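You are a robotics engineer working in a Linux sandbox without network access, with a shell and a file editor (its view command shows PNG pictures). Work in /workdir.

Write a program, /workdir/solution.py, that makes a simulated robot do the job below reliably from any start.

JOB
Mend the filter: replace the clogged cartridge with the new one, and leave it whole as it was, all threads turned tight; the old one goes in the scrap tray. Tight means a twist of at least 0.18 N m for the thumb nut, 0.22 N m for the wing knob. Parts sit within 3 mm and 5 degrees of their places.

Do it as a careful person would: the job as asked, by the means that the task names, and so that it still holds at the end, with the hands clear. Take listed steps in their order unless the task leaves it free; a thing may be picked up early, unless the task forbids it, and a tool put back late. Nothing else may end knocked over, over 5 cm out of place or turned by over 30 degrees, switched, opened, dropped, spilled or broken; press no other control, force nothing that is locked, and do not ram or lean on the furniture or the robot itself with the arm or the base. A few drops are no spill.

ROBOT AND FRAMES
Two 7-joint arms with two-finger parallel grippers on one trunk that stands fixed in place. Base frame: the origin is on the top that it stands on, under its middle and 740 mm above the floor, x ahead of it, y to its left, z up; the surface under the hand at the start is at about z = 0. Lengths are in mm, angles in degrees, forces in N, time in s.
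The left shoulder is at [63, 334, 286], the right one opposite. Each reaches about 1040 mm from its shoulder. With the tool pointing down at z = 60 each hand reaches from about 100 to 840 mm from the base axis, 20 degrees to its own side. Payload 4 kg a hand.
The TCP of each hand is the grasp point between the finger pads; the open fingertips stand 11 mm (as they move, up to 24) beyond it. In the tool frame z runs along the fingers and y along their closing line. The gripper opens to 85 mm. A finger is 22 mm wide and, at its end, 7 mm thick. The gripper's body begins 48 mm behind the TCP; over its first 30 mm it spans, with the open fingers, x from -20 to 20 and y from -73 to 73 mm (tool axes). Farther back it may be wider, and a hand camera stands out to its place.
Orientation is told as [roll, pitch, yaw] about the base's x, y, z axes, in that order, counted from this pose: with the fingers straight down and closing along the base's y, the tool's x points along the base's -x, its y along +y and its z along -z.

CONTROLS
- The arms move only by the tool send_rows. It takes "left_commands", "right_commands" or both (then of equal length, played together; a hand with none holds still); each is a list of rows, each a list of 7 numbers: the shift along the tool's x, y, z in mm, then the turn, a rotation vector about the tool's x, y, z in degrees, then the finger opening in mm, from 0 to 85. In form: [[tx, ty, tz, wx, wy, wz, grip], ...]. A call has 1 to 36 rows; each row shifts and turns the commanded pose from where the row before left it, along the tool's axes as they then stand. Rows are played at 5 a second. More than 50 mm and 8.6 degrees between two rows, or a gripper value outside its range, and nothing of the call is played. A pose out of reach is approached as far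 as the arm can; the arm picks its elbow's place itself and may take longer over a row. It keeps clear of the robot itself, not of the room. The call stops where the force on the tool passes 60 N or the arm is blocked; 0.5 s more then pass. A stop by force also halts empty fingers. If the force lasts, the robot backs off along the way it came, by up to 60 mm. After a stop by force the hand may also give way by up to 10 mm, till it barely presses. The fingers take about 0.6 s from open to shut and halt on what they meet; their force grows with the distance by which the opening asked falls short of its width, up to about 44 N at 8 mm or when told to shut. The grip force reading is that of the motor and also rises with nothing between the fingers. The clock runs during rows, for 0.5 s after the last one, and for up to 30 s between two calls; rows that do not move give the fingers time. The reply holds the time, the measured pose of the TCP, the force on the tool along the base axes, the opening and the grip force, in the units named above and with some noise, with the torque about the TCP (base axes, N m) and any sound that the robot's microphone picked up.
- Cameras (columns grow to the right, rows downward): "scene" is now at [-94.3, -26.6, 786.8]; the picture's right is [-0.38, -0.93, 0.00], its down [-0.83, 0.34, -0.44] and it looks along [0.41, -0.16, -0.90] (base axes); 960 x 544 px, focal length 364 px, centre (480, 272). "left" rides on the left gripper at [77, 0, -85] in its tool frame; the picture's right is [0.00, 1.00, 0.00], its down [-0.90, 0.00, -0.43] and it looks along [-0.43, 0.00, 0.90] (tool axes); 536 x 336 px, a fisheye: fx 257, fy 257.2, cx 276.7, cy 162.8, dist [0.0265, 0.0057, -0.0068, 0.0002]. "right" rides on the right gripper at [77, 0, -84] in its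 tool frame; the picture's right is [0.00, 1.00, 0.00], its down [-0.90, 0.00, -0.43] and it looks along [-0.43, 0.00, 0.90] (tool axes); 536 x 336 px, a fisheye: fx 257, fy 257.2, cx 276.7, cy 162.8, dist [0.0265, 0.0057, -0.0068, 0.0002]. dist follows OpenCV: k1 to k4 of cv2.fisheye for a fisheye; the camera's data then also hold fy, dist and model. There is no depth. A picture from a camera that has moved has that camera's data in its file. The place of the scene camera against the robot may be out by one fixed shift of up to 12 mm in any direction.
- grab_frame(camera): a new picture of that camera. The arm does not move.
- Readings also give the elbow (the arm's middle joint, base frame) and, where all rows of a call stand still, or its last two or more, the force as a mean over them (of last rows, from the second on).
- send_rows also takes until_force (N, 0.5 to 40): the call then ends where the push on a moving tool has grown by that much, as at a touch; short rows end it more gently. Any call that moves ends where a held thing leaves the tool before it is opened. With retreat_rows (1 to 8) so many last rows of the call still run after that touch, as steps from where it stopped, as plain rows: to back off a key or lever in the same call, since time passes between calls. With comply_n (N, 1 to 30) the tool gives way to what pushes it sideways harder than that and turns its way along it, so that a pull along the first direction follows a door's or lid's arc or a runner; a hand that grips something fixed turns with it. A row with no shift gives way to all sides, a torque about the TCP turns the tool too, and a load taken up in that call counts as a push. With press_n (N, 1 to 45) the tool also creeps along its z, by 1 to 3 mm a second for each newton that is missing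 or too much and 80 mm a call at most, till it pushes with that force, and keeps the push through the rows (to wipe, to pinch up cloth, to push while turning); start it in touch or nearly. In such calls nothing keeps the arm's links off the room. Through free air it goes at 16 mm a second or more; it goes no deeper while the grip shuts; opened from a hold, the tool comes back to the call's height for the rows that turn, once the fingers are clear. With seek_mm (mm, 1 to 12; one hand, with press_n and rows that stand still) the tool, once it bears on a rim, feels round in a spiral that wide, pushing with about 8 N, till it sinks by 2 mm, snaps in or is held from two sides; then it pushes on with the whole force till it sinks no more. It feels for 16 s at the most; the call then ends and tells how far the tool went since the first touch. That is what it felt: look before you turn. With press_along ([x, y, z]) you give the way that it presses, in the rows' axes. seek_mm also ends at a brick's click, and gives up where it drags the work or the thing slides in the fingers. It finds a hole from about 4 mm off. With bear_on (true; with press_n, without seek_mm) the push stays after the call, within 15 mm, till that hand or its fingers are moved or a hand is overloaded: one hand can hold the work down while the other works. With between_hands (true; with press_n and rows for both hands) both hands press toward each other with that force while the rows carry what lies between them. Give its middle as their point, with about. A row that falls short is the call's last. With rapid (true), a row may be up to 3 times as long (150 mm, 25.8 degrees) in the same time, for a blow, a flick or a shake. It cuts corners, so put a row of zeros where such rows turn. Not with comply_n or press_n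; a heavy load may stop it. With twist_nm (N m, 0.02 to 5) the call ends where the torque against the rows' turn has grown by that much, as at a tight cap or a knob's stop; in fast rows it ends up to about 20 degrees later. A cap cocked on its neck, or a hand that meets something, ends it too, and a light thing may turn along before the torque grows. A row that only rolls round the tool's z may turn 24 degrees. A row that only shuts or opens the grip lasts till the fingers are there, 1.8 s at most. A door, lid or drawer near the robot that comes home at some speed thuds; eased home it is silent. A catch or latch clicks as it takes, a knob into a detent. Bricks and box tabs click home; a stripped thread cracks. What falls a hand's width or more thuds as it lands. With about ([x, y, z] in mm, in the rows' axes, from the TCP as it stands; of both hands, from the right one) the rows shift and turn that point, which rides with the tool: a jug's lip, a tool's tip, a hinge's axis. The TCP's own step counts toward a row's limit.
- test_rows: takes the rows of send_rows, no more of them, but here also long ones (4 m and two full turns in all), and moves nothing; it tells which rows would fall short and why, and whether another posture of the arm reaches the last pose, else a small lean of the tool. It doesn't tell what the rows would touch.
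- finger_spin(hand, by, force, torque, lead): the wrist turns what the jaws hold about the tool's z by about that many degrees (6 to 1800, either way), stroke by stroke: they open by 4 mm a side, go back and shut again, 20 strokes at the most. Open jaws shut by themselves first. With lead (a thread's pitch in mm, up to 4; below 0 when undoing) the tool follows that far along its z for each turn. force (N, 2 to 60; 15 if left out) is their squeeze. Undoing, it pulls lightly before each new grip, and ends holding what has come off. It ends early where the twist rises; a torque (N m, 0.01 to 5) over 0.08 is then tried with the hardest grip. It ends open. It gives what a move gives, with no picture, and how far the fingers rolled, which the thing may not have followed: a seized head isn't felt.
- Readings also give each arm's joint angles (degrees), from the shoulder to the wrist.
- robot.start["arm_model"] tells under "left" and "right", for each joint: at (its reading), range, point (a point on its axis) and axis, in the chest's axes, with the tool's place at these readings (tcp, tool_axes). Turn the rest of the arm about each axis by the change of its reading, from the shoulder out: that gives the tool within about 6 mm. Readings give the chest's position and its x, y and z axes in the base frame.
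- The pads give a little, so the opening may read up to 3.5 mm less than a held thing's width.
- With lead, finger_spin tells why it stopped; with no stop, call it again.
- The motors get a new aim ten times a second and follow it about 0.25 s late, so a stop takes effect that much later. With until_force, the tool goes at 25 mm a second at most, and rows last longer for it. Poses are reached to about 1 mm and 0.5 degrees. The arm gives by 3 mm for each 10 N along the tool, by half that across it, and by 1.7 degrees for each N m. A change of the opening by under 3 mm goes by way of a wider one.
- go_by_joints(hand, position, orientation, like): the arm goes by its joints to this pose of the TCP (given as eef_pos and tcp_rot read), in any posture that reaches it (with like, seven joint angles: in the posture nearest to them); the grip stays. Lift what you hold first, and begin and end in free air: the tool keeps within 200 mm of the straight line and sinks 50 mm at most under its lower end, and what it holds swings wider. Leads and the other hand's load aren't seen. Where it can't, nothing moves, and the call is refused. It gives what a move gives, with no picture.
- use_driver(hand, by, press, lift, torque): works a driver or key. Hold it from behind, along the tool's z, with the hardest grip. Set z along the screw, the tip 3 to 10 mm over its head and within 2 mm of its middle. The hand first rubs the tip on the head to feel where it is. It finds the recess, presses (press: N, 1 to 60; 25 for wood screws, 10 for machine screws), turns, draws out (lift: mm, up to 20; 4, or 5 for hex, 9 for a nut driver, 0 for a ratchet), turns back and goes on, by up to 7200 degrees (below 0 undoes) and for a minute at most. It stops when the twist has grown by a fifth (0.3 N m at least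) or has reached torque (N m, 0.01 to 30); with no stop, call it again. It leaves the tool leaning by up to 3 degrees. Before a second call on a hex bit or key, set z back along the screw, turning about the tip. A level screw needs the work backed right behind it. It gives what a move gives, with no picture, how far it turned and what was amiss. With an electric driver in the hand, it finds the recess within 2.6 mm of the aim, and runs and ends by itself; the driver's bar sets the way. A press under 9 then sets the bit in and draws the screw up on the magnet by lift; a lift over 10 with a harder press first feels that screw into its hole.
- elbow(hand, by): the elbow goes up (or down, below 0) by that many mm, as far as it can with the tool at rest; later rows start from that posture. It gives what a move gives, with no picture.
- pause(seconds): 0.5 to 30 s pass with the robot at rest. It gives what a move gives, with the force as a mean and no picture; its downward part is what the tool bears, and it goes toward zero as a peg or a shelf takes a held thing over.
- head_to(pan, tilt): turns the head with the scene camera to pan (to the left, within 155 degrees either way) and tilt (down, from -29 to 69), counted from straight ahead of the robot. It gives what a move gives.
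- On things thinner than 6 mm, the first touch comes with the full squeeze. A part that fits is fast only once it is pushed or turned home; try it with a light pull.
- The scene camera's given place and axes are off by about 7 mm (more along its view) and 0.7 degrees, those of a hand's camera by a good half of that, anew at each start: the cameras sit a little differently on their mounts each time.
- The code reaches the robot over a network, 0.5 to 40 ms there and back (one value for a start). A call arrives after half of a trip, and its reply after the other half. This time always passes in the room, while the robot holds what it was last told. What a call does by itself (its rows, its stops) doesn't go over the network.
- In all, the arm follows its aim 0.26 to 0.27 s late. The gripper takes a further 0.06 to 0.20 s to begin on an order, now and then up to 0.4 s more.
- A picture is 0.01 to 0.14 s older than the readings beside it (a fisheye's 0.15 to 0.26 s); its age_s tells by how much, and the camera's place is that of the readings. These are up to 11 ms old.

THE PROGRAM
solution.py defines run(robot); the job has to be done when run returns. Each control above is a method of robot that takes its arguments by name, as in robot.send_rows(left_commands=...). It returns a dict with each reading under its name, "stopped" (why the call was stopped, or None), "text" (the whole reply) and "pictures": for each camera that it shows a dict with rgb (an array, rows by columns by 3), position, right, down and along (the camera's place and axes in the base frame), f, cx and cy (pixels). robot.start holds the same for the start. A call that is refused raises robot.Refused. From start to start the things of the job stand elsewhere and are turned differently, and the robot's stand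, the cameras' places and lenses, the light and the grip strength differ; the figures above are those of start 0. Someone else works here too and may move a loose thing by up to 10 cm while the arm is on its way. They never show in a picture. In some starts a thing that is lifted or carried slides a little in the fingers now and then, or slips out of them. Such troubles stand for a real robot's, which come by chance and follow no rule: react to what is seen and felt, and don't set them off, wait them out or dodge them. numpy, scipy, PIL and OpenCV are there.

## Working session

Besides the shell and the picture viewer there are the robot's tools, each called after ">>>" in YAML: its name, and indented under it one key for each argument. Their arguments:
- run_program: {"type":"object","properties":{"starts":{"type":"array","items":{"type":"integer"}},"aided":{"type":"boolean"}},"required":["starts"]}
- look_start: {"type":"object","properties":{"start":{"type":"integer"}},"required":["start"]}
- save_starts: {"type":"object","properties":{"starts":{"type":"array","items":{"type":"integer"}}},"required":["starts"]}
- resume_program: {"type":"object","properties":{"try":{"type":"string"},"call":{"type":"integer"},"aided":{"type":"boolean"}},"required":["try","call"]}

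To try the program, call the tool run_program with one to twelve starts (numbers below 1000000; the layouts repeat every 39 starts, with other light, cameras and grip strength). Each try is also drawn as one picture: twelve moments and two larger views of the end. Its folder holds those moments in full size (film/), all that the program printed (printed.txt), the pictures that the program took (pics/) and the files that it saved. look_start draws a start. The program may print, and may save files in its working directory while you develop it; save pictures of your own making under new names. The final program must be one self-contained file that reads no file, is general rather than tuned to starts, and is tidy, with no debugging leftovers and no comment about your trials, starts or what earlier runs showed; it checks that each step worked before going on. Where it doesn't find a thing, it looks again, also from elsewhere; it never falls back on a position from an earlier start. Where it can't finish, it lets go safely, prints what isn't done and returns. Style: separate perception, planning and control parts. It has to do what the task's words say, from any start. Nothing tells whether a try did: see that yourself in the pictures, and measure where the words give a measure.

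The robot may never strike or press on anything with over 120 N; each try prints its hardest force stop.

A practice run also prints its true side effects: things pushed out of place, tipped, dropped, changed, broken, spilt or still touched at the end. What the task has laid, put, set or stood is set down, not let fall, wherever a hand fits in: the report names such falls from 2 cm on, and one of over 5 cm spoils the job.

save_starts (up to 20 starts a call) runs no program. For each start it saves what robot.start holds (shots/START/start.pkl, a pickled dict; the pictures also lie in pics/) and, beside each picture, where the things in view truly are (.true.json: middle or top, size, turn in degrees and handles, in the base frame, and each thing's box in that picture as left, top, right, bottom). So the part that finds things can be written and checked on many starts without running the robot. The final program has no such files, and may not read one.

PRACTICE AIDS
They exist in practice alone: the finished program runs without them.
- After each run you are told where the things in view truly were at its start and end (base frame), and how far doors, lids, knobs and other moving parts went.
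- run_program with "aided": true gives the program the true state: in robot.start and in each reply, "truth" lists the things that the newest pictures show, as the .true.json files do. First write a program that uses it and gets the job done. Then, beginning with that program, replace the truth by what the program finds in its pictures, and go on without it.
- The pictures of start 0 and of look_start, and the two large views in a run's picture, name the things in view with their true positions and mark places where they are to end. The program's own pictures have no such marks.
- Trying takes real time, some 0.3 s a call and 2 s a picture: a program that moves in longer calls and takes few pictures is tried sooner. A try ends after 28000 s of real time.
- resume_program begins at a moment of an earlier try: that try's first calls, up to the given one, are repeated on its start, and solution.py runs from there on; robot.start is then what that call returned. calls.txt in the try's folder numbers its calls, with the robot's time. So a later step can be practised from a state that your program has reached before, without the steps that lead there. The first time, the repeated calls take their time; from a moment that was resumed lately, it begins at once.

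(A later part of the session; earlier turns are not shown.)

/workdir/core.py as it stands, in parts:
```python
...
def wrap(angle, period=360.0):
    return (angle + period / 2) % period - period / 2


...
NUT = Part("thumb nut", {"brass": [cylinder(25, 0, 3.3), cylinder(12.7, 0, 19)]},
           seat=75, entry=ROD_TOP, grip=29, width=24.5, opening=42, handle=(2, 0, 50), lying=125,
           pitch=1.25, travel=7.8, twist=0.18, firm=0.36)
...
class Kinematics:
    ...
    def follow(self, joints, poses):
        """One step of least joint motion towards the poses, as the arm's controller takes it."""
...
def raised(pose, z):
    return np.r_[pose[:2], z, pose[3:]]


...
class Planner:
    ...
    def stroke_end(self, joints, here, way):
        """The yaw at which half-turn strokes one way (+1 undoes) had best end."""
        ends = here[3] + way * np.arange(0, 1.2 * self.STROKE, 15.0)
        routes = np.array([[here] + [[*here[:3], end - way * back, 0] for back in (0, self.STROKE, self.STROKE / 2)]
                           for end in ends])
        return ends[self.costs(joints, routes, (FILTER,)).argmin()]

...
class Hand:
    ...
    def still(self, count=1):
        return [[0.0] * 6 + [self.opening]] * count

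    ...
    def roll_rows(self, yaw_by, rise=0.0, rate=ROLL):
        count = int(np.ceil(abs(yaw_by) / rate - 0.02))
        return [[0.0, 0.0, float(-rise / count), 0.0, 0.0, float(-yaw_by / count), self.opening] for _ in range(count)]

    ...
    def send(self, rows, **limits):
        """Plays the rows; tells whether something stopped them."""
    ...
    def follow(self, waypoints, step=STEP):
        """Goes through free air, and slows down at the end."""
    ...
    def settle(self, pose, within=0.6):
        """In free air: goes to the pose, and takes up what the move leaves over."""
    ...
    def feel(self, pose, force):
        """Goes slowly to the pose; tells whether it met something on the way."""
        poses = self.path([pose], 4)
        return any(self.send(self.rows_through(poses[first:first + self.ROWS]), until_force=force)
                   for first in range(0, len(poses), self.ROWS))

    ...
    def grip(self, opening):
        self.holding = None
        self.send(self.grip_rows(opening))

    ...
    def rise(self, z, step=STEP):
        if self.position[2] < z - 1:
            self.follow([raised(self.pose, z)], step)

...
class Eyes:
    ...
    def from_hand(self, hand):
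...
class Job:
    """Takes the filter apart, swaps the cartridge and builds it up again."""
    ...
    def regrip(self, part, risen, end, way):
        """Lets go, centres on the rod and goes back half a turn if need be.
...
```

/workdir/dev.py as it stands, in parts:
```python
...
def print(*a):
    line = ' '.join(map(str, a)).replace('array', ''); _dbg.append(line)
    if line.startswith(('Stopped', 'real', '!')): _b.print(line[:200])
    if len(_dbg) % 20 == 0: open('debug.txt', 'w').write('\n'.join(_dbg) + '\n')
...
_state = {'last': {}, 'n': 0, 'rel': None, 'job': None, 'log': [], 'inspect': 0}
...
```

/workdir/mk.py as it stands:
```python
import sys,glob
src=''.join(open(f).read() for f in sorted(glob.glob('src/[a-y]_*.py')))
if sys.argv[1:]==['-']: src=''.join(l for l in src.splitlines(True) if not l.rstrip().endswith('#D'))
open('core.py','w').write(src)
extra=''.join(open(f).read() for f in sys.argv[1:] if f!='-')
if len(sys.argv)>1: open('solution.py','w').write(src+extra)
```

>>> run_program:
  starts: [2001,2005,2009,2013,2017,2021,2025,2029,2033,2037,2041,2045]

```text
start 2001: the program ran to its end; ended at 714 s after 286 calls; force stops 0; side effects: none; picture: runs/045_start2001/film.png
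truly, at the start (base frame, mm): new cartridge middle [167.0, -74.0, 20.0], turned -11.0 degrees; filter bowl middle [215.0, 100.0, 72.0], turned -90.0 degrees; thumb nut middle [215.0, 100.0, 84.0], turned -90.0 degrees; wing knob middle [215.0, 100.0, 128.0], turned -90.0 degrees; clogged cartridge middle [215.0, 100.0, 55.0], turned -90.0 degrees; scrap tray top [270.0, -220.0, 4.0], turned -90.0 degrees; leaflet middle [601.0, -6.0, 133.0], turned -92.0 degrees; scrap tray middle [270.0, -220.0, 20.0], turned -90.0 degrees
truly, at the end (base frame, mm): new cartridge middle [215.0, 99.0, 55.0], turned 79.0 degrees; filter bowl middle [215.0, 101.0, 72.0], turned -90.0 degrees; thumb nut middle [215.0, 100.0, 84.0], turned -70.0 degrees; wing knob middle [215.0, 100.0, 128.0], turned -90.0 degrees; clogged cartridge middle [270.0, -219.0, 24.0], turned -150.0 degrees; scrap tray top [270.0, -220.0, 4.0], turned -90.0 degrees
find the filter (0 s)
take off the wing knob (45 s)
take off the bowl (171 s)
take off the thumb nut (198 s)
put the clogged cartridge in the scrap tray (318 s)
fit the new cartridge (371 s)
turn the thumb nut tight (405 s)
fit the bowl (535 s)
turn the wing knob tight (566 s)
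draw back (706 s)

start 2005: the program ran to its end; ended at 748 s after 300 calls; force stops 0; side effects: none; picture: runs/045_start2005/film.png
truly, at the start (base frame, mm): new cartridge middle [338.0, 36.0, 20.0], turned 179.0 degrees; filter bowl middle [215.0, 100.0, 72.0], turned -90.0 degrees; thumb nut middle [215.0, 100.0, 84.0], turned -90.0 degrees; wing knob middle [215.0, 100.0, 128.0], turned -90.0 degrees; clogged cartridge middle [215.0, 100.0, 55.0], turned -90.0 degrees; scrap tray top [270.0, -220.0, 4.0], turned -90.0 degrees; scrap tray middle [270.0, -220.0, 20.0], turned -90.0 degrees; leaflet middle [560.0, 77.0, 133.0], turned -93.0 degrees
truly, at the end (base frame, mm): new cartridge middle [215.0, 101.0, 55.0], turned -138.0 degrees; filter bowl middle [215.0, 101.0, 72.0], turned -91.0 degrees; thumb nut middle [215.0, 100.0, 84.0], turned -149.0 degrees; wing knob middle [215.0, 100.0, 128.0], turned -117.0 degrees; clogged cartridge middle [271.0, -219.0, 24.0], turned -150.0 degrees; scrap tray top [270.0, -220.0, 4.0], turned -90.0 degrees
find the filter (0 s)
take off the wing knob (47 s)
take off the bowl (173 s)
take off the thumb nut (200 s)
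put the clogged cartridge in the scrap tray (320 s)
fit the new cartridge (366 s)
turn the thumb nut tight (397 s)
fit the bowl (530 s)
turn the wing knob tight (566 s)
draw back (738 s)

start 2009: the program ran to its end; ended at 751 s after 323 calls; force stops 0; side effects: none; picture: runs/045_start2009/film.png
truly, at the start (base frame, mm): new cartridge middle [19.0, -198.0, 20.0], turned 41.0 degrees; filter bowl middle [215.0, -50.0, 72.0], turned -90.0 degrees; thumb nut middle [215.0, -50.0, 84.0], turned -90.0 degrees; wing knob middle [215.0, -50.0, 128.0], turned -90.0 degrees; clogged cartridge middle [215.0, -50.0, 55.0], turned -90.0 degrees; scrap tray top [270.0, -370.0, 4.0], turned -90.0 degrees; leaflet middle [605.0, 48.0, 133.0], turned -84.0 degrees; scrap tray middle [270.0, -370.0, 20.0], turned -90.0 degrees
truly, at the end (base frame, mm): new cartridge middle [215.0, -51.0, 55.0], turned 41.0 degrees; filter bowl middle [216.0, -50.0, 72.0], turned -136.0 degrees; thumb nut middle [215.0, -50.0, 84.0], turned -54.0 degrees; wing knob middle [215.0, -50.0, 128.0], turned -112.0 degrees; clogged cartridge middle [271.0, -370.0, 24.0], turned -45.0 degrees; scrap tray top [270.0, -370.0, 4.0], turned -90.0 degrees
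find the filter (0 s)
take off the wing knob (47 s)
take off the bowl (175 s)
take off the thumb nut (204 s)
put the clogged cartridge in the scrap tray (321 s)
fit the new cartridge (366 s)
turn the thumb nut tight (398 s)
fit the bowl (531 s)
turn the wing knob tight (606 s)
draw back (743 s)

start 2013: the program ran to its end; ended at 813 s after 337 calls; force stops 0; side effects: none; picture: runs/045_start2013/film.png
truly, at the start (base frame, mm): new cartridge middle [202.0, -71.0, 20.0], turned -48.0 degrees; filter bowl middle [215.0, 100.0, 72.0], turned -90.0 degrees; thumb nut middle [215.0, 100.0, 84.0], turned -90.0 degrees; wing knob middle [215.0, 100.0, 128.0], turned -90.0 degrees; clogged cartridge middle [215.0, 100.0, 55.0], turned -90.0 degrees; scrap tray top [270.0, -220.0, 4.0], turned -90.0 degrees; leaflet middle [597.0, 2.0, 133.0], turned -99.0 degrees; scrap tray middle [270.0, -220.0, 20.0], turned -90.0 degrees
truly, at the end (base frame, mm): new cartridge middle [215.0, 99.0, 55.0], turned -54.0 degrees; filter bowl middle [216.0, 100.0, 72.0], turned -135.0 degrees; thumb nut middle [215.0, 100.0, 84.0], turned 51.0 degrees; wing knob middle [215.0, 100.0, 128.0], turned -97.0 degrees; clogged cartridge middle [271.0, -219.0, 24.0], turned -150.0 degrees; scrap tray top [270.0, -220.0, 4.0], turned -90.0 degrees
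find the filter (0 s)
take off the wing knob (46 s)
take off the bowl (172 s)
take off the thumb nut (202 s)
put the clogged cartridge in the scrap tray (321 s)
fit the new cartridge (373 s)
turn the thumb nut tight (412 s)
fit the bowl (623 s)
turn the wing knob tight (659 s)
draw back (804 s)

start 2017: the program ran to its end; ended at 721 s after 304 calls; force stops 0; side effects: none; picture: runs/045_start2017/film.png
truly, at the start (base frame, mm): new cartridge middle [671.0, 52.0, 20.0], turned 68.0 degrees; filter bowl middle [600.0, -85.0, 72.0], turned 0.0 degrees; thumb nut middle [600.0, -85.0, 84.0], turned 0.0 degrees; wing knob middle [600.0, -85.0, 128.0], turned 0.0 degrees; clogged cartridge middle [600.0, -85.0, 55.0], turned 0.0 degrees; scrap tray top [920.0, -30.0, 4.0], turned 0.0 degrees; leaflet middle [503.0, 253.0, 133.0], turned -10.0 degrees
truly, at the end (base frame, mm): new cartridge middle [600.0, -86.0, 55.0], turned -35.0 degrees; filter bowl middle [599.0, -85.0, 72.0], turned 1.0 degrees; thumb nut middle [600.0, -85.0, 84.0], turned -38.0 degrees; wing knob middle [600.0, -85.0, 128.0], turned -21.0 degrees; clogged cartridge middle [922.0, -32.0, 24.0], turned 29.0 degrees; scrap tray top [920.0, -30.0, 4.0], turned 0.0 degrees
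find the filter (0 s)
take off the wing knob (46 s)
take off the bowl (174 s)
take off the thumb nut (201 s)
put the clogged cartridge in the scrap tray (324 s)
fit the new cartridge (371 s)
turn the thumb nut tight (410 s)
fit the bowl (538 s)
turn the wing knob tight (576 s)
draw back (714 s)

start 2021: the program ran to its end; ended at 715 s after 288 calls; force stops 0; side effects: none; picture: runs/045_start2021/film.png
truly, at the start (base frame, mm): new cartridge middle [245.0, -173.0, 20.0], turned -121.0 degrees; filter bowl middle [215.0, 0.0, 72.0], turned -90.0 degrees; thumb nut middle [215.0, 0.0, 84.0], turned -90.0 degrees; wing knob middle [215.0, 0.0, 128.0], turned -90.0 degrees; clogged cartridge middle [215.0, 0.0, 55.0], turned -90.0 degrees; scrap tray top [270.0, -320.0, 4.0], turned -90.0 degrees; leaflet middle [581.0, -112.0, 133.0], turned -88.0 degrees; scrap tray middle [270.0, -320.0, 20.0], turned -90.0 degrees
truly, at the end (base frame, mm): new cartridge middle [216.0, 0.0, 55.0], turned -124.0 degrees; filter bowl middle [216.0, 0.0, 72.0], turned -76.0 degrees; thumb nut middle [215.0, 0.0, 84.0], turned -83.0 degrees; wing knob middle [215.0, 0.0, 128.0], turned -144.0 degrees; clogged cartridge middle [272.0, -321.0, 24.0], turned -45.0 degrees; scrap tray top [270.0, -320.0, 4.0], turned -90.0 degrees
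find the filter (0 s)
take off the wing knob (47 s)
take off the bowl (172 s)
take off the thumb nut (201 s)
put the clogged cartridge in the scrap tray (319 s)
fit the new cartridge (364 s)
turn the thumb nut tight (392 s)
fit the bowl (529 s)
turn the wing knob tight (563 s)
draw back (706 s)

start 2025: the program ran to its end; ended at 736 s after 307 calls; force stops 0; side effects: none; picture: runs/045_start2025/film.png
truly, at the start (base frame, mm): new cartridge middle [147.0, -40.0, 20.0], turned -125.0 degrees; filter bowl middle [215.0, 100.0, 72.0], turned -90.0 degrees; thumb nut middle [215.0, 100.0, 84.0], turned -90.0 degrees; wing knob middle [215.0, 100.0, 128.0], turned -90.0 degrees; clogged cartridge middle [215.0, 100.0, 55.0], turned -90.0 degrees; scrap tray top [270.0, -220.0, 4.0], turned -90.0 degrees; leaflet middle [544.0, 22.0, 133.0], turned -100.0 degrees; scrap tray middle [270.0, -220.0, 20.0], turned -90.0 degrees
truly, at the end (base frame, mm): new cartridge middle [215.0, 99.0, 55.0], turned -109.0 degrees; filter bowl middle [215.0, 99.0, 72.0], turned -60.0 degrees; thumb nut middle [215.0, 100.0, 84.0], turned -128.0 degrees; wing knob middle [215.0, 100.0, 128.0], turned -107.0 degrees; clogged cartridge middle [272.0, -219.0, 24.0], turned -150.0 degrees; scrap tray top [270.0, -220.0, 4.0], turned -90.0 degrees
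find the filter (0 s)
take off the wing knob (48 s)
take off the bowl (174 s)
take off the thumb nut (203 s)
put the clogged cartridge in the scrap tray (323 s)
fit the new cartridge (376 s)
turn the thumb nut tight (412 s)
fit the bowl (548 s)
turn the wing knob tight (581 s)
draw back (727 s)

start 2029: the program ran to its end; ended at 715 s after 286 calls; force stops 0; side effects: none; picture: runs/045_start2029/film.png
truly, at the start (base frame, mm): new cartridge middle [139.0, -63.0, 20.0], turned -36.0 degrees; filter bowl middle [215.0, 100.0, 72.0], turned -90.0 degrees; thumb nut middle [215.0, 100.0, 84.0], turned -90.0 degrees; wing knob middle [215.0, 100.0, 128.0], turned -90.0 degrees; clogged cartridge middle [215.0, 100.0, 55.0], turned -90.0 degrees; scrap tray top [270.0, -220.0, 4.0], turned -90.0 degrees; scrap tray middle [270.0, -220.0, 20.0], turned -90.0 degrees; leaflet middle [528.0, 110.0, 133.0], turned -92.0 degrees
truly, at the end (base frame, mm): new cartridge middle [215.0, 101.0, 55.0], turned 9.0 degrees; filter bowl middle [215.0, 101.0, 72.0], turned -46.0 degrees; thumb nut middle [215.0, 100.0, 84.0], turned -130.0 degrees; wing knob middle [215.0, 100.0, 128.0], turned -106.0 degrees; clogged cartridge middle [272.0, -218.0, 24.0], turned -150.0 degrees; scrap tray top [270.0, -220.0, 4.0], turned -90.0 degrees
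find the filter (0 s)
take off the wing knob (46 s)
take off the bowl (173 s)
take off the thumb nut (202 s)
put the clogged cartridge in the scrap tray (320 s)
fit the new cartridge (365 s)
turn the thumb nut tight (400 s)
fit the bowl (535 s)
turn the wing knob tight (570 s)
draw back (706 s)

start 2033: the program ran to its end; ended at 706 s after 286 calls; force stops 0; side effects: none; picture: runs/045_start2033/film.png
truly, at the start (base frame, mm): new cartridge middle [137.0, -60.0, 20.0], turned -26.0 degrees; filter bowl middle [215.0, 100.0, 72.0], turned -90.0 degrees; thumb nut middle [215.0, 100.0, 84.0], turned -90.0 degrees; wing knob middle [215.0, 100.0, 128.0], turned -90.0 degrees; clogged cartridge middle [215.0, 100.0, 55.0], turned -90.0 degrees; scrap tray top [270.0, -220.0, 4.0], turned -90.0 degrees; leaflet middle [554.0, 130.0, 133.0], turned -103.0 degrees; scrap tray middle [270.0, -220.0, 20.0], turned -90.0 degrees
truly, at the end (base frame, mm): new cartridge middle [215.0, 100.0, 55.0], turned 20.0 degrees; filter bowl middle [215.0, 101.0, 72.0], turned -91.0 degrees; thumb nut middle [215.0, 100.0, 84.0], turned -132.0 degrees; wing knob middle [215.0, 100.0, 128.0], turned -89.0 degrees; clogged cartridge middle [272.0, -218.0, 24.0], turned -150.0 degrees; scrap tray top [270.0, -220.0, 4.0], turned -90.0 degrees
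find the filter (0 s)
take off the wing knob (46 s)
take off the bowl (168 s)
take off the thumb nut (193 s)
put the clogged cartridge in the scrap tray (310 s)
fit the new cartridge (357 s)
turn the thumb nut tight (391 s)
fit the bowl (521 s)
turn the wing knob tight (552 s)
draw back (697 s)

start 2037: the program ran to its end; ended at 751 s after 299 calls; force stops 0; side effects: none; picture: runs/045_start2037/film.png
truly, at the start (base frame, mm): new cartridge middle [309.0, -149.0, 20.0], turned -89.0 degrees; filter bowl middle [185.0, -200.0, 72.0], turned 90.0 degrees; thumb nut middle [185.0, -200.0, 84.0], turned 90.0 degrees; wing knob middle [185.0, -200.0, 128.0], turned 90.0 degrees; clogged cartridge middle [185.0, -200.0, 55.0], turned 90.0 degrees; scrap tray top [130.0, 120.0, 4.0], turned 90.0 degrees
truly, at the end (base frame, mm): new cartridge middle [186.0, -200.0, 55.0], turned 90.0 degrees; filter bowl middle [185.0, -200.0, 72.0], turned 74.0 degrees; thumb nut middle [185.0, -200.0, 84.0], turned 129.0 degrees; wing knob middle [185.0, -200.0, 128.0], turned 58.0 degrees; clogged cartridge middle [131.0, 119.0, 24.0], turned 45.0 degrees; scrap tray top [130.0, 120.0, 4.0], turned 90.0 degrees
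find the filter (0 s)
take off the wing knob (49 s)
take off the bowl (172 s)
take off the thumb nut (202 s)
put the clogged cartridge in the scrap tray (330 s)
fit the new cartridge (377 s)
turn the thumb nut tight (434 s)
fit the bowl (568 s)
turn the wing knob tight (606 s)
draw back (744 s)

start 2041: the program ran to its end; ended at 700 s after 297 calls; force stops 0; side effects: none; picture: runs/045_start2041/film.png
truly, at the start (base frame, mm): new cartridge middle [285.0, -148.0, 20.0], turned -102.0 degrees; filter bowl middle [215.0, 0.0, 72.0], turned -90.0 degrees; thumb nut middle [215.0, 0.0, 84.0], turned -90.0 degrees; wing knob middle [215.0, 0.0, 128.0], turned -90.0 degrees; clogged cartridge middle [215.0, 0.0, 55.0], turned -90.0 degrees; scrap tray top [270.0, -320.0, 4.0], turned -90.0 degrees; leaflet middle [638.0, 24.0, 133.0], turned -96.0 degrees; scrap tray middle [270.0, -320.0, 20.0], turned -90.0 degrees
truly, at the end (base frame, mm): new cartridge middle [215.0, -1.0, 55.0], turned -99.0 degrees; filter bowl middle [215.0, 1.0, 72.0], turned -136.0 degrees; thumb nut middle [215.0, 0.0, 84.0], turned -141.0 degrees; wing knob middle [215.0, 0.0, 128.0], turned -104.0 degrees; clogged cartridge middle [272.0, -320.0, 24.0], turned -45.0 degrees; scrap tray top [270.0, -320.0, 4.0], turned -90.0 degrees
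find the filter (0 s)
take off the wing knob (47 s)
take off the bowl (170 s)
take off the thumb nut (197 s)
put the clogged cartridge in the scrap tray (313 s)
fit the new cartridge (359 s)
turn the thumb nut tight (391 s)
fit the bowl (519 s)
turn the wing knob tight (556 s)
draw back (691 s)

start 2045: the program ran to its end; ended at 836 s after 339 calls; force stops 0; side effects: none; picture: runs/045_start2045/film.png
truly, at the start (base frame, mm): new cartridge middle [110.0, 2.0, 20.0], turned 128.0 degrees; filter bowl middle [265.0, 50.0, 72.0], turned -90.0 degrees; thumb nut middle [265.0, 50.0, 84.0], turned -90.0 degrees; wing knob middle [265.0, 50.0, 128.0], turned -90.0 degrees; clogged cartridge middle [265.0, 50.0, 55.0], turned -90.0 degrees; scrap tray top [320.0, -270.0, 4.0], turned -90.0 degrees; leaflet middle [618.0, 91.0, 133.0], turned -103.0 degrees; scrap tray middle [320.0, -270.0, 20.0], turned -90.0 degrees
truly, at the end (base frame, mm): new cartridge middle [266.0, 50.0, 55.0], turned 25.0 degrees; filter bowl middle [266.0, 50.0, 72.0], turned -98.0 degrees; thumb nut middle [265.0, 50.0, 84.0], turned -129.0 degrees; wing knob middle [265.0, 50.0, 128.0], turned -121.0 degrees; clogged cartridge middle [321.0, -271.0, 24.0], turned -45.0 degrees; scrap tray top [320.0, -270.0, 4.0], turned -90.0 degrees
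find the filter (0 s)
take off the wing knob (45 s)
take off the bowl (166 s)
take off the thumb nut (192 s)
  the thumb nut slipped from the fingers
put the clogged cartridge in the scrap tray (364 s)
fit the new cartridge (407 s)
turn the thumb nut tight (450 s)
fit the bowl (618 s)
  the bowl slipped from the fingers
turn the wing knob tight (698 s)
draw back (828 s)
```

```bash
cd /workdir; ls runs/045_start2045; grep -n -i "twist" runs/045_start2045/calls.txt | tail -5 | cut -c1-260; tail -12 runs/045_start2045/calls.txt | cut -c1-220
```

```text
calls.txt
film
film.png
pics
printed.txt
solution.py
328 796.1 s send_rows
329 800.0 s send_rows
330 803.6 s send_rows
331 808.0 s send_rows
332 812.1 s send_rows
333 815.9 s send_rows
334 817.8 s send_rows
335 825.7 s send_rows
336 826.8 s send_rows
337 828.2 s send_rows
338 830.1 s send_rows
339 836.2 s go_by_joints
```

View /workdir/runs/045_start2045/film.png

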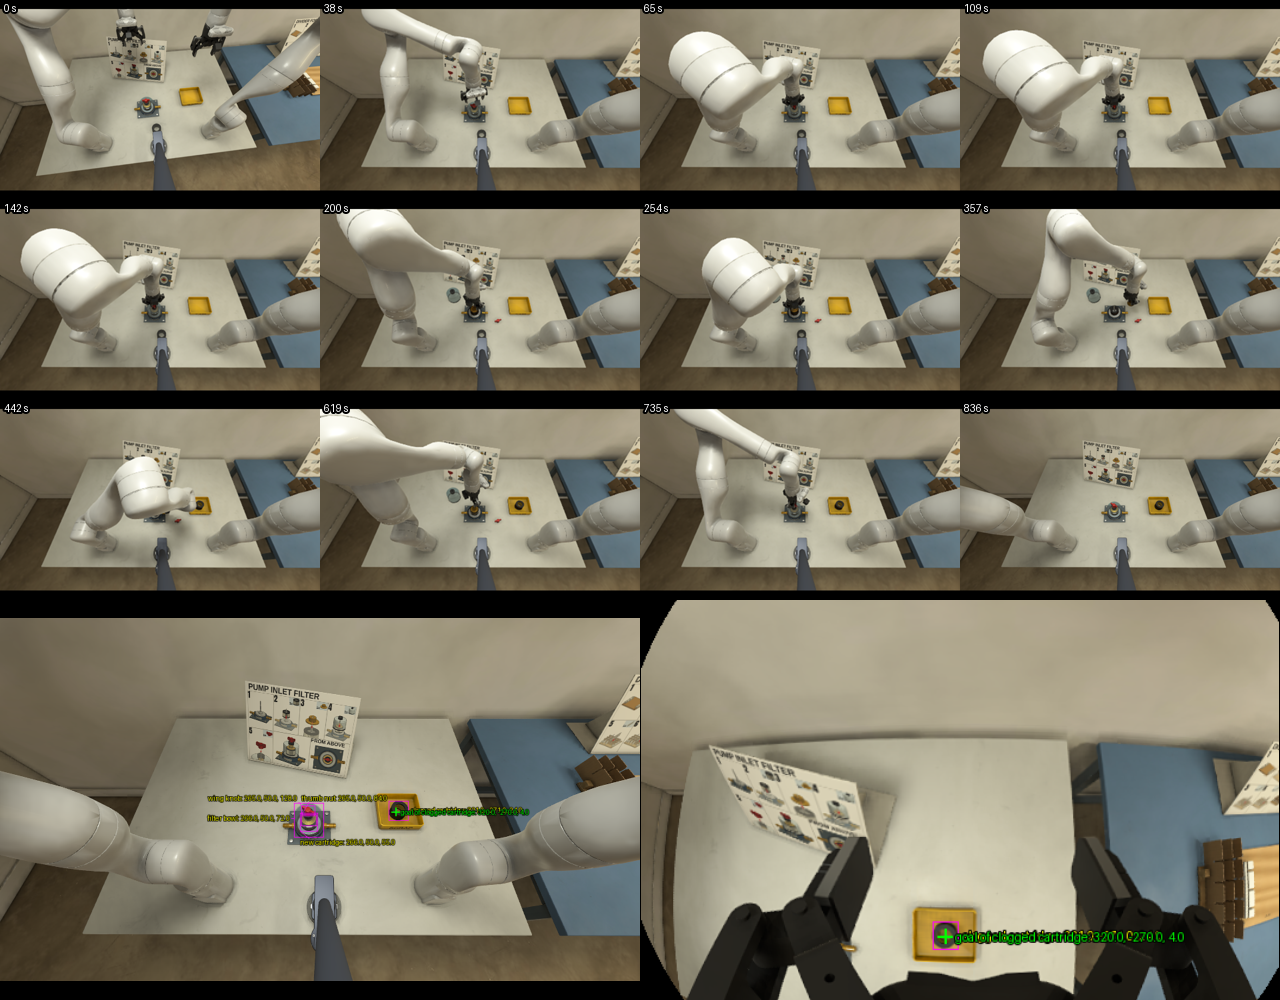

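```bash
cd /workdir; cat > gauge.py <<'E'

# test after the nut's step: which twists the nut withstands when it is undone slowly
_steps3 = Job.steps
def _nut_test(job):
    hand, part = job.hand, NUT
    pose = np.r_[job.world.filter.xy, part.seat + part.grip, hand.pose[3], 0]
    hand.follow([raised(pose, 130)], 15); hand.settle(raised(pose, 130)); hand.feel(pose, 10); hand.settle(pose)
    end = job.planner.stroke_end(hand.joints, hand.pose, 1); out = []
    def yaw():
        job.eyes.from_hand(hand); return _state['last']['thumb nut']['yaw']
    out.append(yaw())
    for level in (0.18, 0.24, 0.30, 0.40):
        hand.send(job.regrip(part, 0.0, end, 1)[0] + hand.still(3)); y = hand.pose[3]
        stopped = hand.send(hand.roll_rows(10, 0, 0.3), twist_nm=level)
        by = wrap(hand.pose[3] - y)
        hand.grip(part.opening)
        out.append(f'{level}:{"held" if stopped else "GAVE"}@{by:.1f}/{yaw()}')
    print('! nut', *out)
    hand.grip(part.opening); hand.rise(180)
Job.steps = lambda self: _steps3(self)[:7] + [('test', lambda: _nut_test(self))]
E
python3 mk.py dev.py gauge.py
```

```text
(no output)
```

>>> run_program:
  starts: [2001,2005,2009,2013,2017,2021,2025,2029,2033,2037,2041,2045]
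  aided: true

```text
start 2001: the program ran to its end; ended at 617 s after 259 calls; force stops 0; side effects: none; picture: runs/046_start2001/film.png
truly, at the start (base frame, mm): new cartridge middle [167.0, -74.0, 20.0], turned -11.0 degrees; filter bowl middle [215.0, 100.0, 72.0], turned -90.0 degrees; thumb nut middle [215.0, 100.0, 84.0], turned -90.0 degrees; wing knob middle [215.0, 100.0, 128.0], turned -90.0 degrees; clogged cartridge middle [215.0, 100.0, 55.0], turned -90.0 degrees; scrap tray top [270.0, -220.0, 4.0], turned -90.0 degrees; leaflet middle [601.0, -6.0, 133.0], turned -92.0 degrees; scrap tray middle [270.0, -220.0, 20.0], turned -90.0 degrees
truly, at the end (base frame, mm): new cartridge middle [214.0, 100.0, 55.0], turned 80.0 degrees; filter bowl middle [360.0, -23.0, 44.0], turned -90.0 degrees; thumb nut middle [215.0, 100.0, 84.0], turned -38.0 degrees; wing knob middle [362.0, 125.0, 12.0], turned 21.0 degrees; clogged cartridge middle [272.0, -219.0, 24.0], turned -150.0 degrees; scrap tray top [270.0, -220.0, 4.0], turned -90.0 degrees; scrap tray middle [270.0, -220.0, 20.0], turned -90.0 degrees; leaflet middle [601.0, -6.0, 133.0], turned -92.0 degrees
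! nut -44.0 0.18:held@1.4/-44.0 0.24:held@1.3/-44.0 0.3:held@-0.1/-44.0 0.4:GAVE@10.0/-38.0
real time 793 calls 259 clock 617.1 slips 0 seeks 0

start 2005: the program ran to its end; ended at 570 s after 247 calls; force stops 0; side effects: none; picture: runs/046_start2005/film.png
truly, at the start (base frame, mm): new cartridge middle [338.0, 36.0, 20.0], turned 179.0 degrees; filter bowl middle [215.0, 100.0, 72.0], turned -90.0 degrees; thumb nut middle [215.0, 100.0, 84.0], turned -90.0 degrees; wing knob middle [215.0, 100.0, 128.0], turned -90.0 degrees; clogged cartridge middle [215.0, 100.0, 55.0], turned -90.0 degrees; scrap tray top [270.0, -220.0, 4.0], turned -90.0 degrees; scrap tray middle [270.0, -220.0, 20.0], turned -90.0 degrees; leaflet middle [560.0, 77.0, 133.0], turned -93.0 degrees
truly, at the end (base frame, mm): new cartridge middle [215.0, 101.0, 55.0], turned -136.0 degrees; filter bowl middle [391.0, 401.0, 44.0], turned 0.0 degrees; thumb nut middle [215.0, 100.0, 84.0], turned -153.0 degrees; wing knob middle [272.0, -60.0, 12.0], turned -70.0 degrees; clogged cartridge middle [271.0, -220.0, 24.0], turned -150.0 degrees; scrap tray top [270.0, -220.0, 4.0], turned -90.0 degrees; leaflet middle [560.0, 77.0, 133.0], turned -93.0 degrees; scrap tray middle [270.0, -220.0, 20.0], turned -90.0 degrees
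! nut -153.0 0.18:held@0.4/-153.0 0.24:held@1.6/-153.0 0.3:held@0.3/-153.0 0.4:held@0.0/-153.0
real time 727 calls 247 clock 570.0 slips 0 seeks 0

start 2009: the program ran to its end; ended at 569 s after 266 calls; force stops 0; side effects: none; picture: runs/046_start2009/film.png
truly, at the start (base frame, mm): new cartridge middle [19.0, -198.0, 20.0], turned 41.0 degrees; filter bowl middle [215.0, -50.0, 72.0], turned -90.0 degrees; thumb nut middle [215.0, -50.0, 84.0], turned -90.0 degrees; wing knob middle [215.0, -50.0, 128.0], turned -90.0 degrees; clogged cartridge middle [215.0, -50.0, 55.0], turned -90.0 degrees; scrap tray top [270.0, -370.0, 4.0], turned -90.0 degrees; leaflet middle [605.0, 48.0, 133.0], turned -84.0 degrees; scrap tray middle [270.0, -370.0, 20.0], turned -90.0 degrees
truly, at the end (base frame, mm): new cartridge middle [214.0, -50.0, 55.0], turned 42.0 degrees; filter bowl middle [379.0, -145.0, 44.0], turned -90.0 degrees; thumb nut middle [215.0, -50.0, 84.0], turned -99.0 degrees; wing knob middle [363.0, -23.0, 12.0], turned -52.0 degrees; clogged cartridge middle [272.0, -370.0, 24.0], turned -46.0 degrees; scrap tray top [270.0, -370.0, 4.0], turned -90.0 degrees; scrap tray middle [270.0, -370.0, 20.0], turned -90.0 degrees; leaflet middle [605.0, 48.0, 133.0], turned -84.0 degrees
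! nut -99.0 0.18:held@1.5/-99.0 0.24:held@1.6/-99.0 0.3:held@-0.1/-99.0 0.4:held@0.1/-99.0
real time 804 calls 266 clock 568.6 slips 0 seeks 1

start 2013: the program ran to its end; ended at 635 s after 264 calls; force stops 0; side effects: none; picture: runs/046_start2013/film.png
truly, at the start (base frame, mm): new cartridge middle [202.0, -71.0, 20.0], turned -48.0 degrees; filter bowl middle [215.0, 100.0, 72.0], turned -90.0 degrees; thumb nut middle [215.0, 100.0, 84.0], turned -90.0 degrees; wing knob middle [215.0, 100.0, 128.0], turned -90.0 degrees; clogged cartridge middle [215.0, 100.0, 55.0], turned -90.0 degrees; scrap tray top [270.0, -220.0, 4.0], turned -90.0 degrees; leaflet middle [597.0, 2.0, 133.0], turned -99.0 degrees; scrap tray middle [270.0, -220.0, 20.0], turned -90.0 degrees
truly, at the end (base frame, mm): new cartridge middle [214.0, 100.0, 55.0], turned -53.0 degrees; filter bowl middle [391.0, 247.0, 44.0], turned -75.0 degrees; thumb nut middle [215.0, 100.0, 84.0], turned -112.0 degrees; wing knob middle [361.0, 126.0, 12.0], turned -8.0 degrees; clogged cartridge middle [274.0, -220.0, 24.0], turned -150.0 degrees; scrap tray top [270.0, -220.0, 4.0], turned -90.0 degrees; scrap tray middle [270.0, -220.0, 20.0], turned -90.0 degrees; leaflet middle [597.0, 2.0, 133.0], turned -99.0 degrees
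! nut -113.0 0.18:held@1.5/-113.0 0.24:held@1.4/-113.0 0.3:held@0.1/-113.0 0.4:GAVE@10.0/-112.0
real time 868 calls 264 clock 635.4 slips 0 seeks 1

start 2017: the program ran to its end; ended at 586 s after 263 calls; force stops 0; side effects: none; picture: runs/046_start2017/film.png
truly, at the start (base frame, mm): new cartridge middle [671.0, 52.0, 20.0], turned 68.0 degrees; filter bowl middle [600.0, -85.0, 72.0], turned 0.0 degrees; thumb nut middle [600.0, -85.0, 84.0], turned 0.0 degrees; wing knob middle [600.0, -85.0, 128.0], turned 0.0 degrees; clogged cartridge middle [600.0, -85.0, 55.0], turned 0.0 degrees; scrap tray top [920.0, -30.0, 4.0], turned 0.0 degrees; leaflet middle [503.0, 253.0, 133.0], turned -10.0 degrees
truly, at the end (base frame, mm): new cartridge middle [601.0, -85.0, 55.0], turned -50.0 degrees; filter bowl middle [466.0, -244.0, 44.0], turned 0.0 degrees; thumb nut middle [600.0, -85.0, 84.0], turned -24.0 degrees; wing knob middle [601.0, -236.0, 12.0], turned 8.0 degrees; clogged cartridge middle [923.0, -32.0, 24.0], turned 29.0 degrees; scrap tray top [920.0, -30.0, 4.0], turned 0.0 degrees; leaflet middle [503.0, 253.0, 133.0], turned -10.0 degrees; scrap tray middle [920.0, -30.0, 20.0], turned 0.0 degrees
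! nut -24.0 0.18:held@0.8/-24.0 0.24:held@0.8/-24.0 0.3:held@0.4/-24.0 0.4:held@0.8/-24.0
real time 831 calls 263 clock 586.1 slips 0 seeks 0

start 2021: the program ran to its end; ended at 618 s after 270 calls; force stops 0; side effects: none; picture: runs/046_start2021/film.png
truly, at the start (base frame, mm): new cartridge middle [245.0, -173.0, 20.0], turned -121.0 degrees; filter bowl middle [215.0, 0.0, 72.0], turned -90.0 degrees; thumb nut middle [215.0, 0.0, 84.0], turned -90.0 degrees; wing knob middle [215.0, 0.0, 128.0], turned -90.0 degrees; clogged cartridge middle [215.0, 0.0, 55.0], turned -90.0 degrees; scrap tray top [270.0, -320.0, 4.0], turned -90.0 degrees; leaflet middle [581.0, -112.0, 133.0], turned -88.0 degrees; scrap tray middle [270.0, -320.0, 20.0], turned -90.0 degrees
truly, at the end (base frame, mm): new cartridge middle [215.0, -1.0, 55.0], turned -134.0 degrees; filter bowl middle [352.0, 159.0, 44.0], turned -46.0 degrees; thumb nut middle [215.0, 0.0, 84.0], turned -172.0 degrees; wing knob middle [131.0, -147.0, 12.0], turned -97.0 degrees; clogged cartridge middle [271.0, -321.0, 24.0], turned -45.0 degrees; scrap tray top [270.0, -320.0, 4.0], turned -90.0 degrees; scrap tray middle [270.0, -320.0, 20.0], turned -90.0 degrees; leaflet middle [581.0, -112.0, 133.0], turned -88.0 degrees
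! nut -172.0 0.18:held@1.5/-172.0 0.24:held@1.1/-172.0 0.3:held@0.5/-172.0 0.4:held@0.5/-172.0
real time 836 calls 270 clock 618.1 slips 1 seeks 0

start 2025: the program ran to its end; ended at 607 s after 264 calls; force stops 0; side effects: none; picture: runs/046_start2025/film.png
truly, at the start (base frame, mm): new cartridge middle [147.0, -40.0, 20.0], turned -125.0 degrees; filter bowl middle [215.0, 100.0, 72.0], turned -90.0 degrees; thumb nut middle [215.0, 100.0, 84.0], turned -90.0 degrees; wing knob middle [215.0, 100.0, 128.0], turned -90.0 degrees; clogged cartridge middle [215.0, 100.0, 55.0], turned -90.0 degrees; scrap tray top [270.0, -220.0, 4.0], turned -90.0 degrees; leaflet middle [544.0, 22.0, 133.0], turned -100.0 degrees; scrap tray middle [270.0, -220.0, 20.0], turned -90.0 degrees
truly, at the end (base frame, mm): new cartridge middle [216.0, 100.0, 55.0], turned -126.0 degrees; filter bowl middle [377.0, 290.0, 44.0], turned -30.0 degrees; thumb nut middle [215.0, 100.0, 84.0], turned -114.0 degrees; wing knob middle [273.0, -60.0, 12.0], turned -67.0 degrees; clogged cartridge middle [271.0, -220.0, 24.0], turned -16.0 degrees; scrap tray top [270.0, -220.0, 4.0], turned -90.0 degrees; leaflet middle [544.0, 22.0, 133.0], turned -100.0 degrees; scrap tray middle [270.0, -220.0, 20.0], turned -90.0 degrees
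! nut -114.0 0.18:held@1.3/-114.0 0.24:held@0.5/-114.0 0.3:held@0.7/-114.0 0.4:held@0.8/-114.0
real time 811 calls 264 clock 607.2 slips 0 seeks 1

start 2029: the program ran to its end; ended at 587 s after 253 calls; force stops 0; side effects: none; picture: runs/046_start2029/film.png
truly, at the start (base frame, mm): new cartridge middle [139.0, -63.0, 20.0], turned -36.0 degrees; filter bowl middle [215.0, 100.0, 72.0], turned -90.0 degrees; thumb nut middle [215.0, 100.0, 84.0], turned -90.0 degrees; wing knob middle [215.0, 100.0, 128.0], turned -90.0 degrees; clogged cartridge middle [215.0, 100.0, 55.0], turned -90.0 degrees; scrap tray top [270.0, -220.0, 4.0], turned -90.0 degrees; scrap tray middle [270.0, -220.0, 20.0], turned -90.0 degrees; leaflet middle [528.0, 110.0, 133.0], turned -92.0 degrees
truly, at the end (base frame, mm): new cartridge middle [216.0, 99.0, 55.0], turned -6.0 degrees; filter bowl middle [356.0, 485.0, 44.0], turned -31.0 degrees; thumb nut middle [215.0, 100.0, 84.0], turned -132.0 degrees; wing knob middle [273.0, -60.0, 12.0], turned -51.0 degrees; clogged cartridge middle [270.0, -218.0, 24.0], turned -150.0 degrees; scrap tray top [270.0, -220.0, 4.0], turned -90.0 degrees; leaflet middle [528.0, 110.0, 133.0], turned -92.0 degrees; scrap tray middle [270.0, -220.0, 20.0], turned -90.0 degrees
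! nut -132.0 0.18:held@1.2/-132.0 0.24:held@0.3/-132.0 0.3:held@0.2/-132.0 0.4:held@1.1/-132.0
real time 817 calls 253 clock 586.9 slips 0 seeks 1

start 2033: the program ran to its end; ended at 623 s after 265 calls; force stops 0; side effects: none; picture: runs/046_start2033/film.png
truly, at the start (base frame, mm): new cartridge middle [137.0, -60.0, 20.0], turned -26.0 degrees; filter bowl middle [215.0, 100.0, 72.0], turned -90.0 degrees; thumb nut middle [215.0, 100.0, 84.0], turned -90.0 degrees; wing knob middle [215.0, 100.0, 128.0], turned -90.0 degrees; clogged cartridge middle [215.0, 100.0, 55.0], turned -90.0 degrees; scrap tray top [270.0, -220.0, 4.0], turned -90.0 degrees; leaflet middle [554.0, 130.0, 133.0], turned -103.0 degrees; scrap tray middle [270.0, -220.0, 20.0], turned -90.0 degrees
truly, at the end (base frame, mm): new cartridge middle [214.0, 100.0, 55.0], turned 34.0 degrees; filter bowl middle [352.0, 259.0, 44.0], turned -30.0 degrees; thumb nut middle [215.0, 100.0, 84.0], turned -118.0 degrees; wing knob middle [275.0, -60.0, 12.0], turned -43.0 degrees; clogged cartridge middle [271.0, -219.0, 24.0], turned -150.0 degrees; scrap tray top [270.0, -220.0, 4.0], turned -90.0 degrees; leaflet middle [554.0, 130.0, 133.0], turned -103.0 degrees; scrap tray middle [270.0, -220.0, 20.0], turned -90.0 degrees
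! nut -127.0 0.18:held@-0.0/-127.0 0.24:held@0.4/-127.0 0.3:held@0.2/-127.0 0.4:GAVE@10.0/-118.0
real time 845 calls 265 clock 622.9 slips 0 seeks 1

start 2037: the program ran to its end; ended at 711 s after 300 calls; force stops 0; side effects: none; picture: runs/046_start2037/film.png
truly, at the start (base frame, mm): new cartridge middle [309.0, -149.0, 20.0], turned -89.0 degrees; filter bowl middle [185.0, -200.0, 72.0], turned 90.0 degrees; thumb nut middle [185.0, -200.0, 84.0], turned 90.0 degrees; wing knob middle [185.0, -200.0, 128.0], turned 90.0 degrees; clogged cartridge middle [185.0, -200.0, 55.0], turned 90.0 degrees; scrap tray top [130.0, 120.0, 4.0], turned 90.0 degrees
truly, at the end (base frame, mm): new cartridge middle [185.0, -199.0, 55.0], turned 92.0 degrees; filter bowl middle [392.0, -27.0, 44.0], turned 104.0 degrees; thumb nut middle [185.0, -200.0, 84.0], turned 162.0 degrees; wing knob middle [244.0, -38.0, 12.0], turned 110.0 degrees; clogged cartridge middle [129.0, 119.0, 24.0], turned 45.0 degrees; scrap tray top [130.0, 120.0, 4.0], turned 90.0 degrees; scrap tray middle [130.0, 120.0, 20.0], turned 90.0 degrees; leaflet middle [-195.0, -135.0, 133.0], turned 99.0 degrees
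! nut 161.0 0.18:held@5.5/161.0 0.24:held@1.1/162.0 0.3:held@0.4/162.0 0.4:held@0.3/162.0
real time 939 calls 300 clock 710.5 slips 1 seeks 1

start 2041: the program ran to its end; ended at 556 s after 244 calls; force stops 0; side effects: none; picture: runs/046_start2041/film.png
truly, at the start (base frame, mm): new cartridge middle [285.0, -148.0, 20.0], turned -102.0 degrees; filter bowl middle [215.0, 0.0, 72.0], turned -90.0 degrees; thumb nut middle [215.0, 0.0, 84.0], turned -90.0 degrees; wing knob middle [215.0, 0.0, 128.0], turned -90.0 degrees; clogged cartridge middle [215.0, 0.0, 55.0], turned -90.0 degrees; scrap tray top [270.0, -320.0, 4.0], turned -90.0 degrees; leaflet middle [638.0, 24.0, 133.0], turned -96.0 degrees; scrap tray middle [270.0, -320.0, 20.0], turned -90.0 degrees
truly, at the end (base frame, mm): new cartridge middle [215.0, 0.0, 55.0], turned -95.0 degrees; filter bowl middle [349.0, 160.0, 44.0], turned -75.0 degrees; thumb nut middle [215.0, 0.0, 84.0], turned -125.0 degrees; wing knob middle [363.0, 26.0, 12.0], turned -52.0 degrees; clogged cartridge middle [272.0, -319.0, 24.0], turned -45.0 degrees; scrap tray top [270.0, -320.0, 4.0], turned -90.0 degrees; scrap tray middle [270.0, -320.0, 20.0], turned -90.0 degrees; leaflet middle [638.0, 24.0, 133.0], turned -96.0 degrees
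! nut -126.0 0.18:held@0.5/-126.0 0.24:held@1.5/-125.0 0.3:held@0.1/-125.0 0.4:held@0.5/-125.0
real time 795 calls 244 clock 556.1 slips 0 seeks 1

start 2045: the program ran to its end; ended at 643 s after 276 calls; force stops 0; side effects: none; picture: runs/046_start2045/film.png
truly, at the start (base frame, mm): new cartridge middle [110.0, 2.0, 20.0], turned 128.0 degrees; filter bowl middle [265.0, 50.0, 72.0], turned -90.0 degrees; thumb nut middle [265.0, 50.0, 84.0], turned -90.0 degrees; wing knob middle [265.0, 50.0, 128.0], turned -90.0 degrees; clogged cartridge middle [265.0, 50.0, 55.0], turned -90.0 degrees; scrap tray top [320.0, -270.0, 4.0], turned -90.0 degrees; leaflet middle [618.0, 91.0, 133.0], turned -103.0 degrees; scrap tray middle [320.0, -270.0, 20.0], turned -90.0 degrees
truly, at the end (base frame, mm): new cartridge middle [265.0, 49.0, 55.0], turned -52.0 degrees; filter bowl middle [401.0, 210.0, 44.0], turned -60.0 degrees; thumb nut middle [265.0, 50.0, 84.0], turned -106.0 degrees; wing knob middle [206.0, -110.0, 12.0], turned -71.0 degrees; clogged cartridge middle [319.0, -270.0, 24.0], turned -30.0 degrees; scrap tray top [320.0, -270.0, 4.0], turned -90.0 degrees; leaflet middle [618.0, 91.0, 133.0], turned -103.0 degrees; scrap tray middle [320.0, -270.0, 20.0], turned -90.0 degrees
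! nut -114.0 0.18:held@0.9/-114.0 0.24:held@0.3/-114.0 0.3:held@1.2/-114.0 0.4:GAVE@10.0/-106.0
real time 858 calls 276 clock 643.0 slips 1 seeks 0
```

```bash
cd /workdir; python3 mk.py -; cmp solution.py solution_v5.py && echo same
```

```text
same
```

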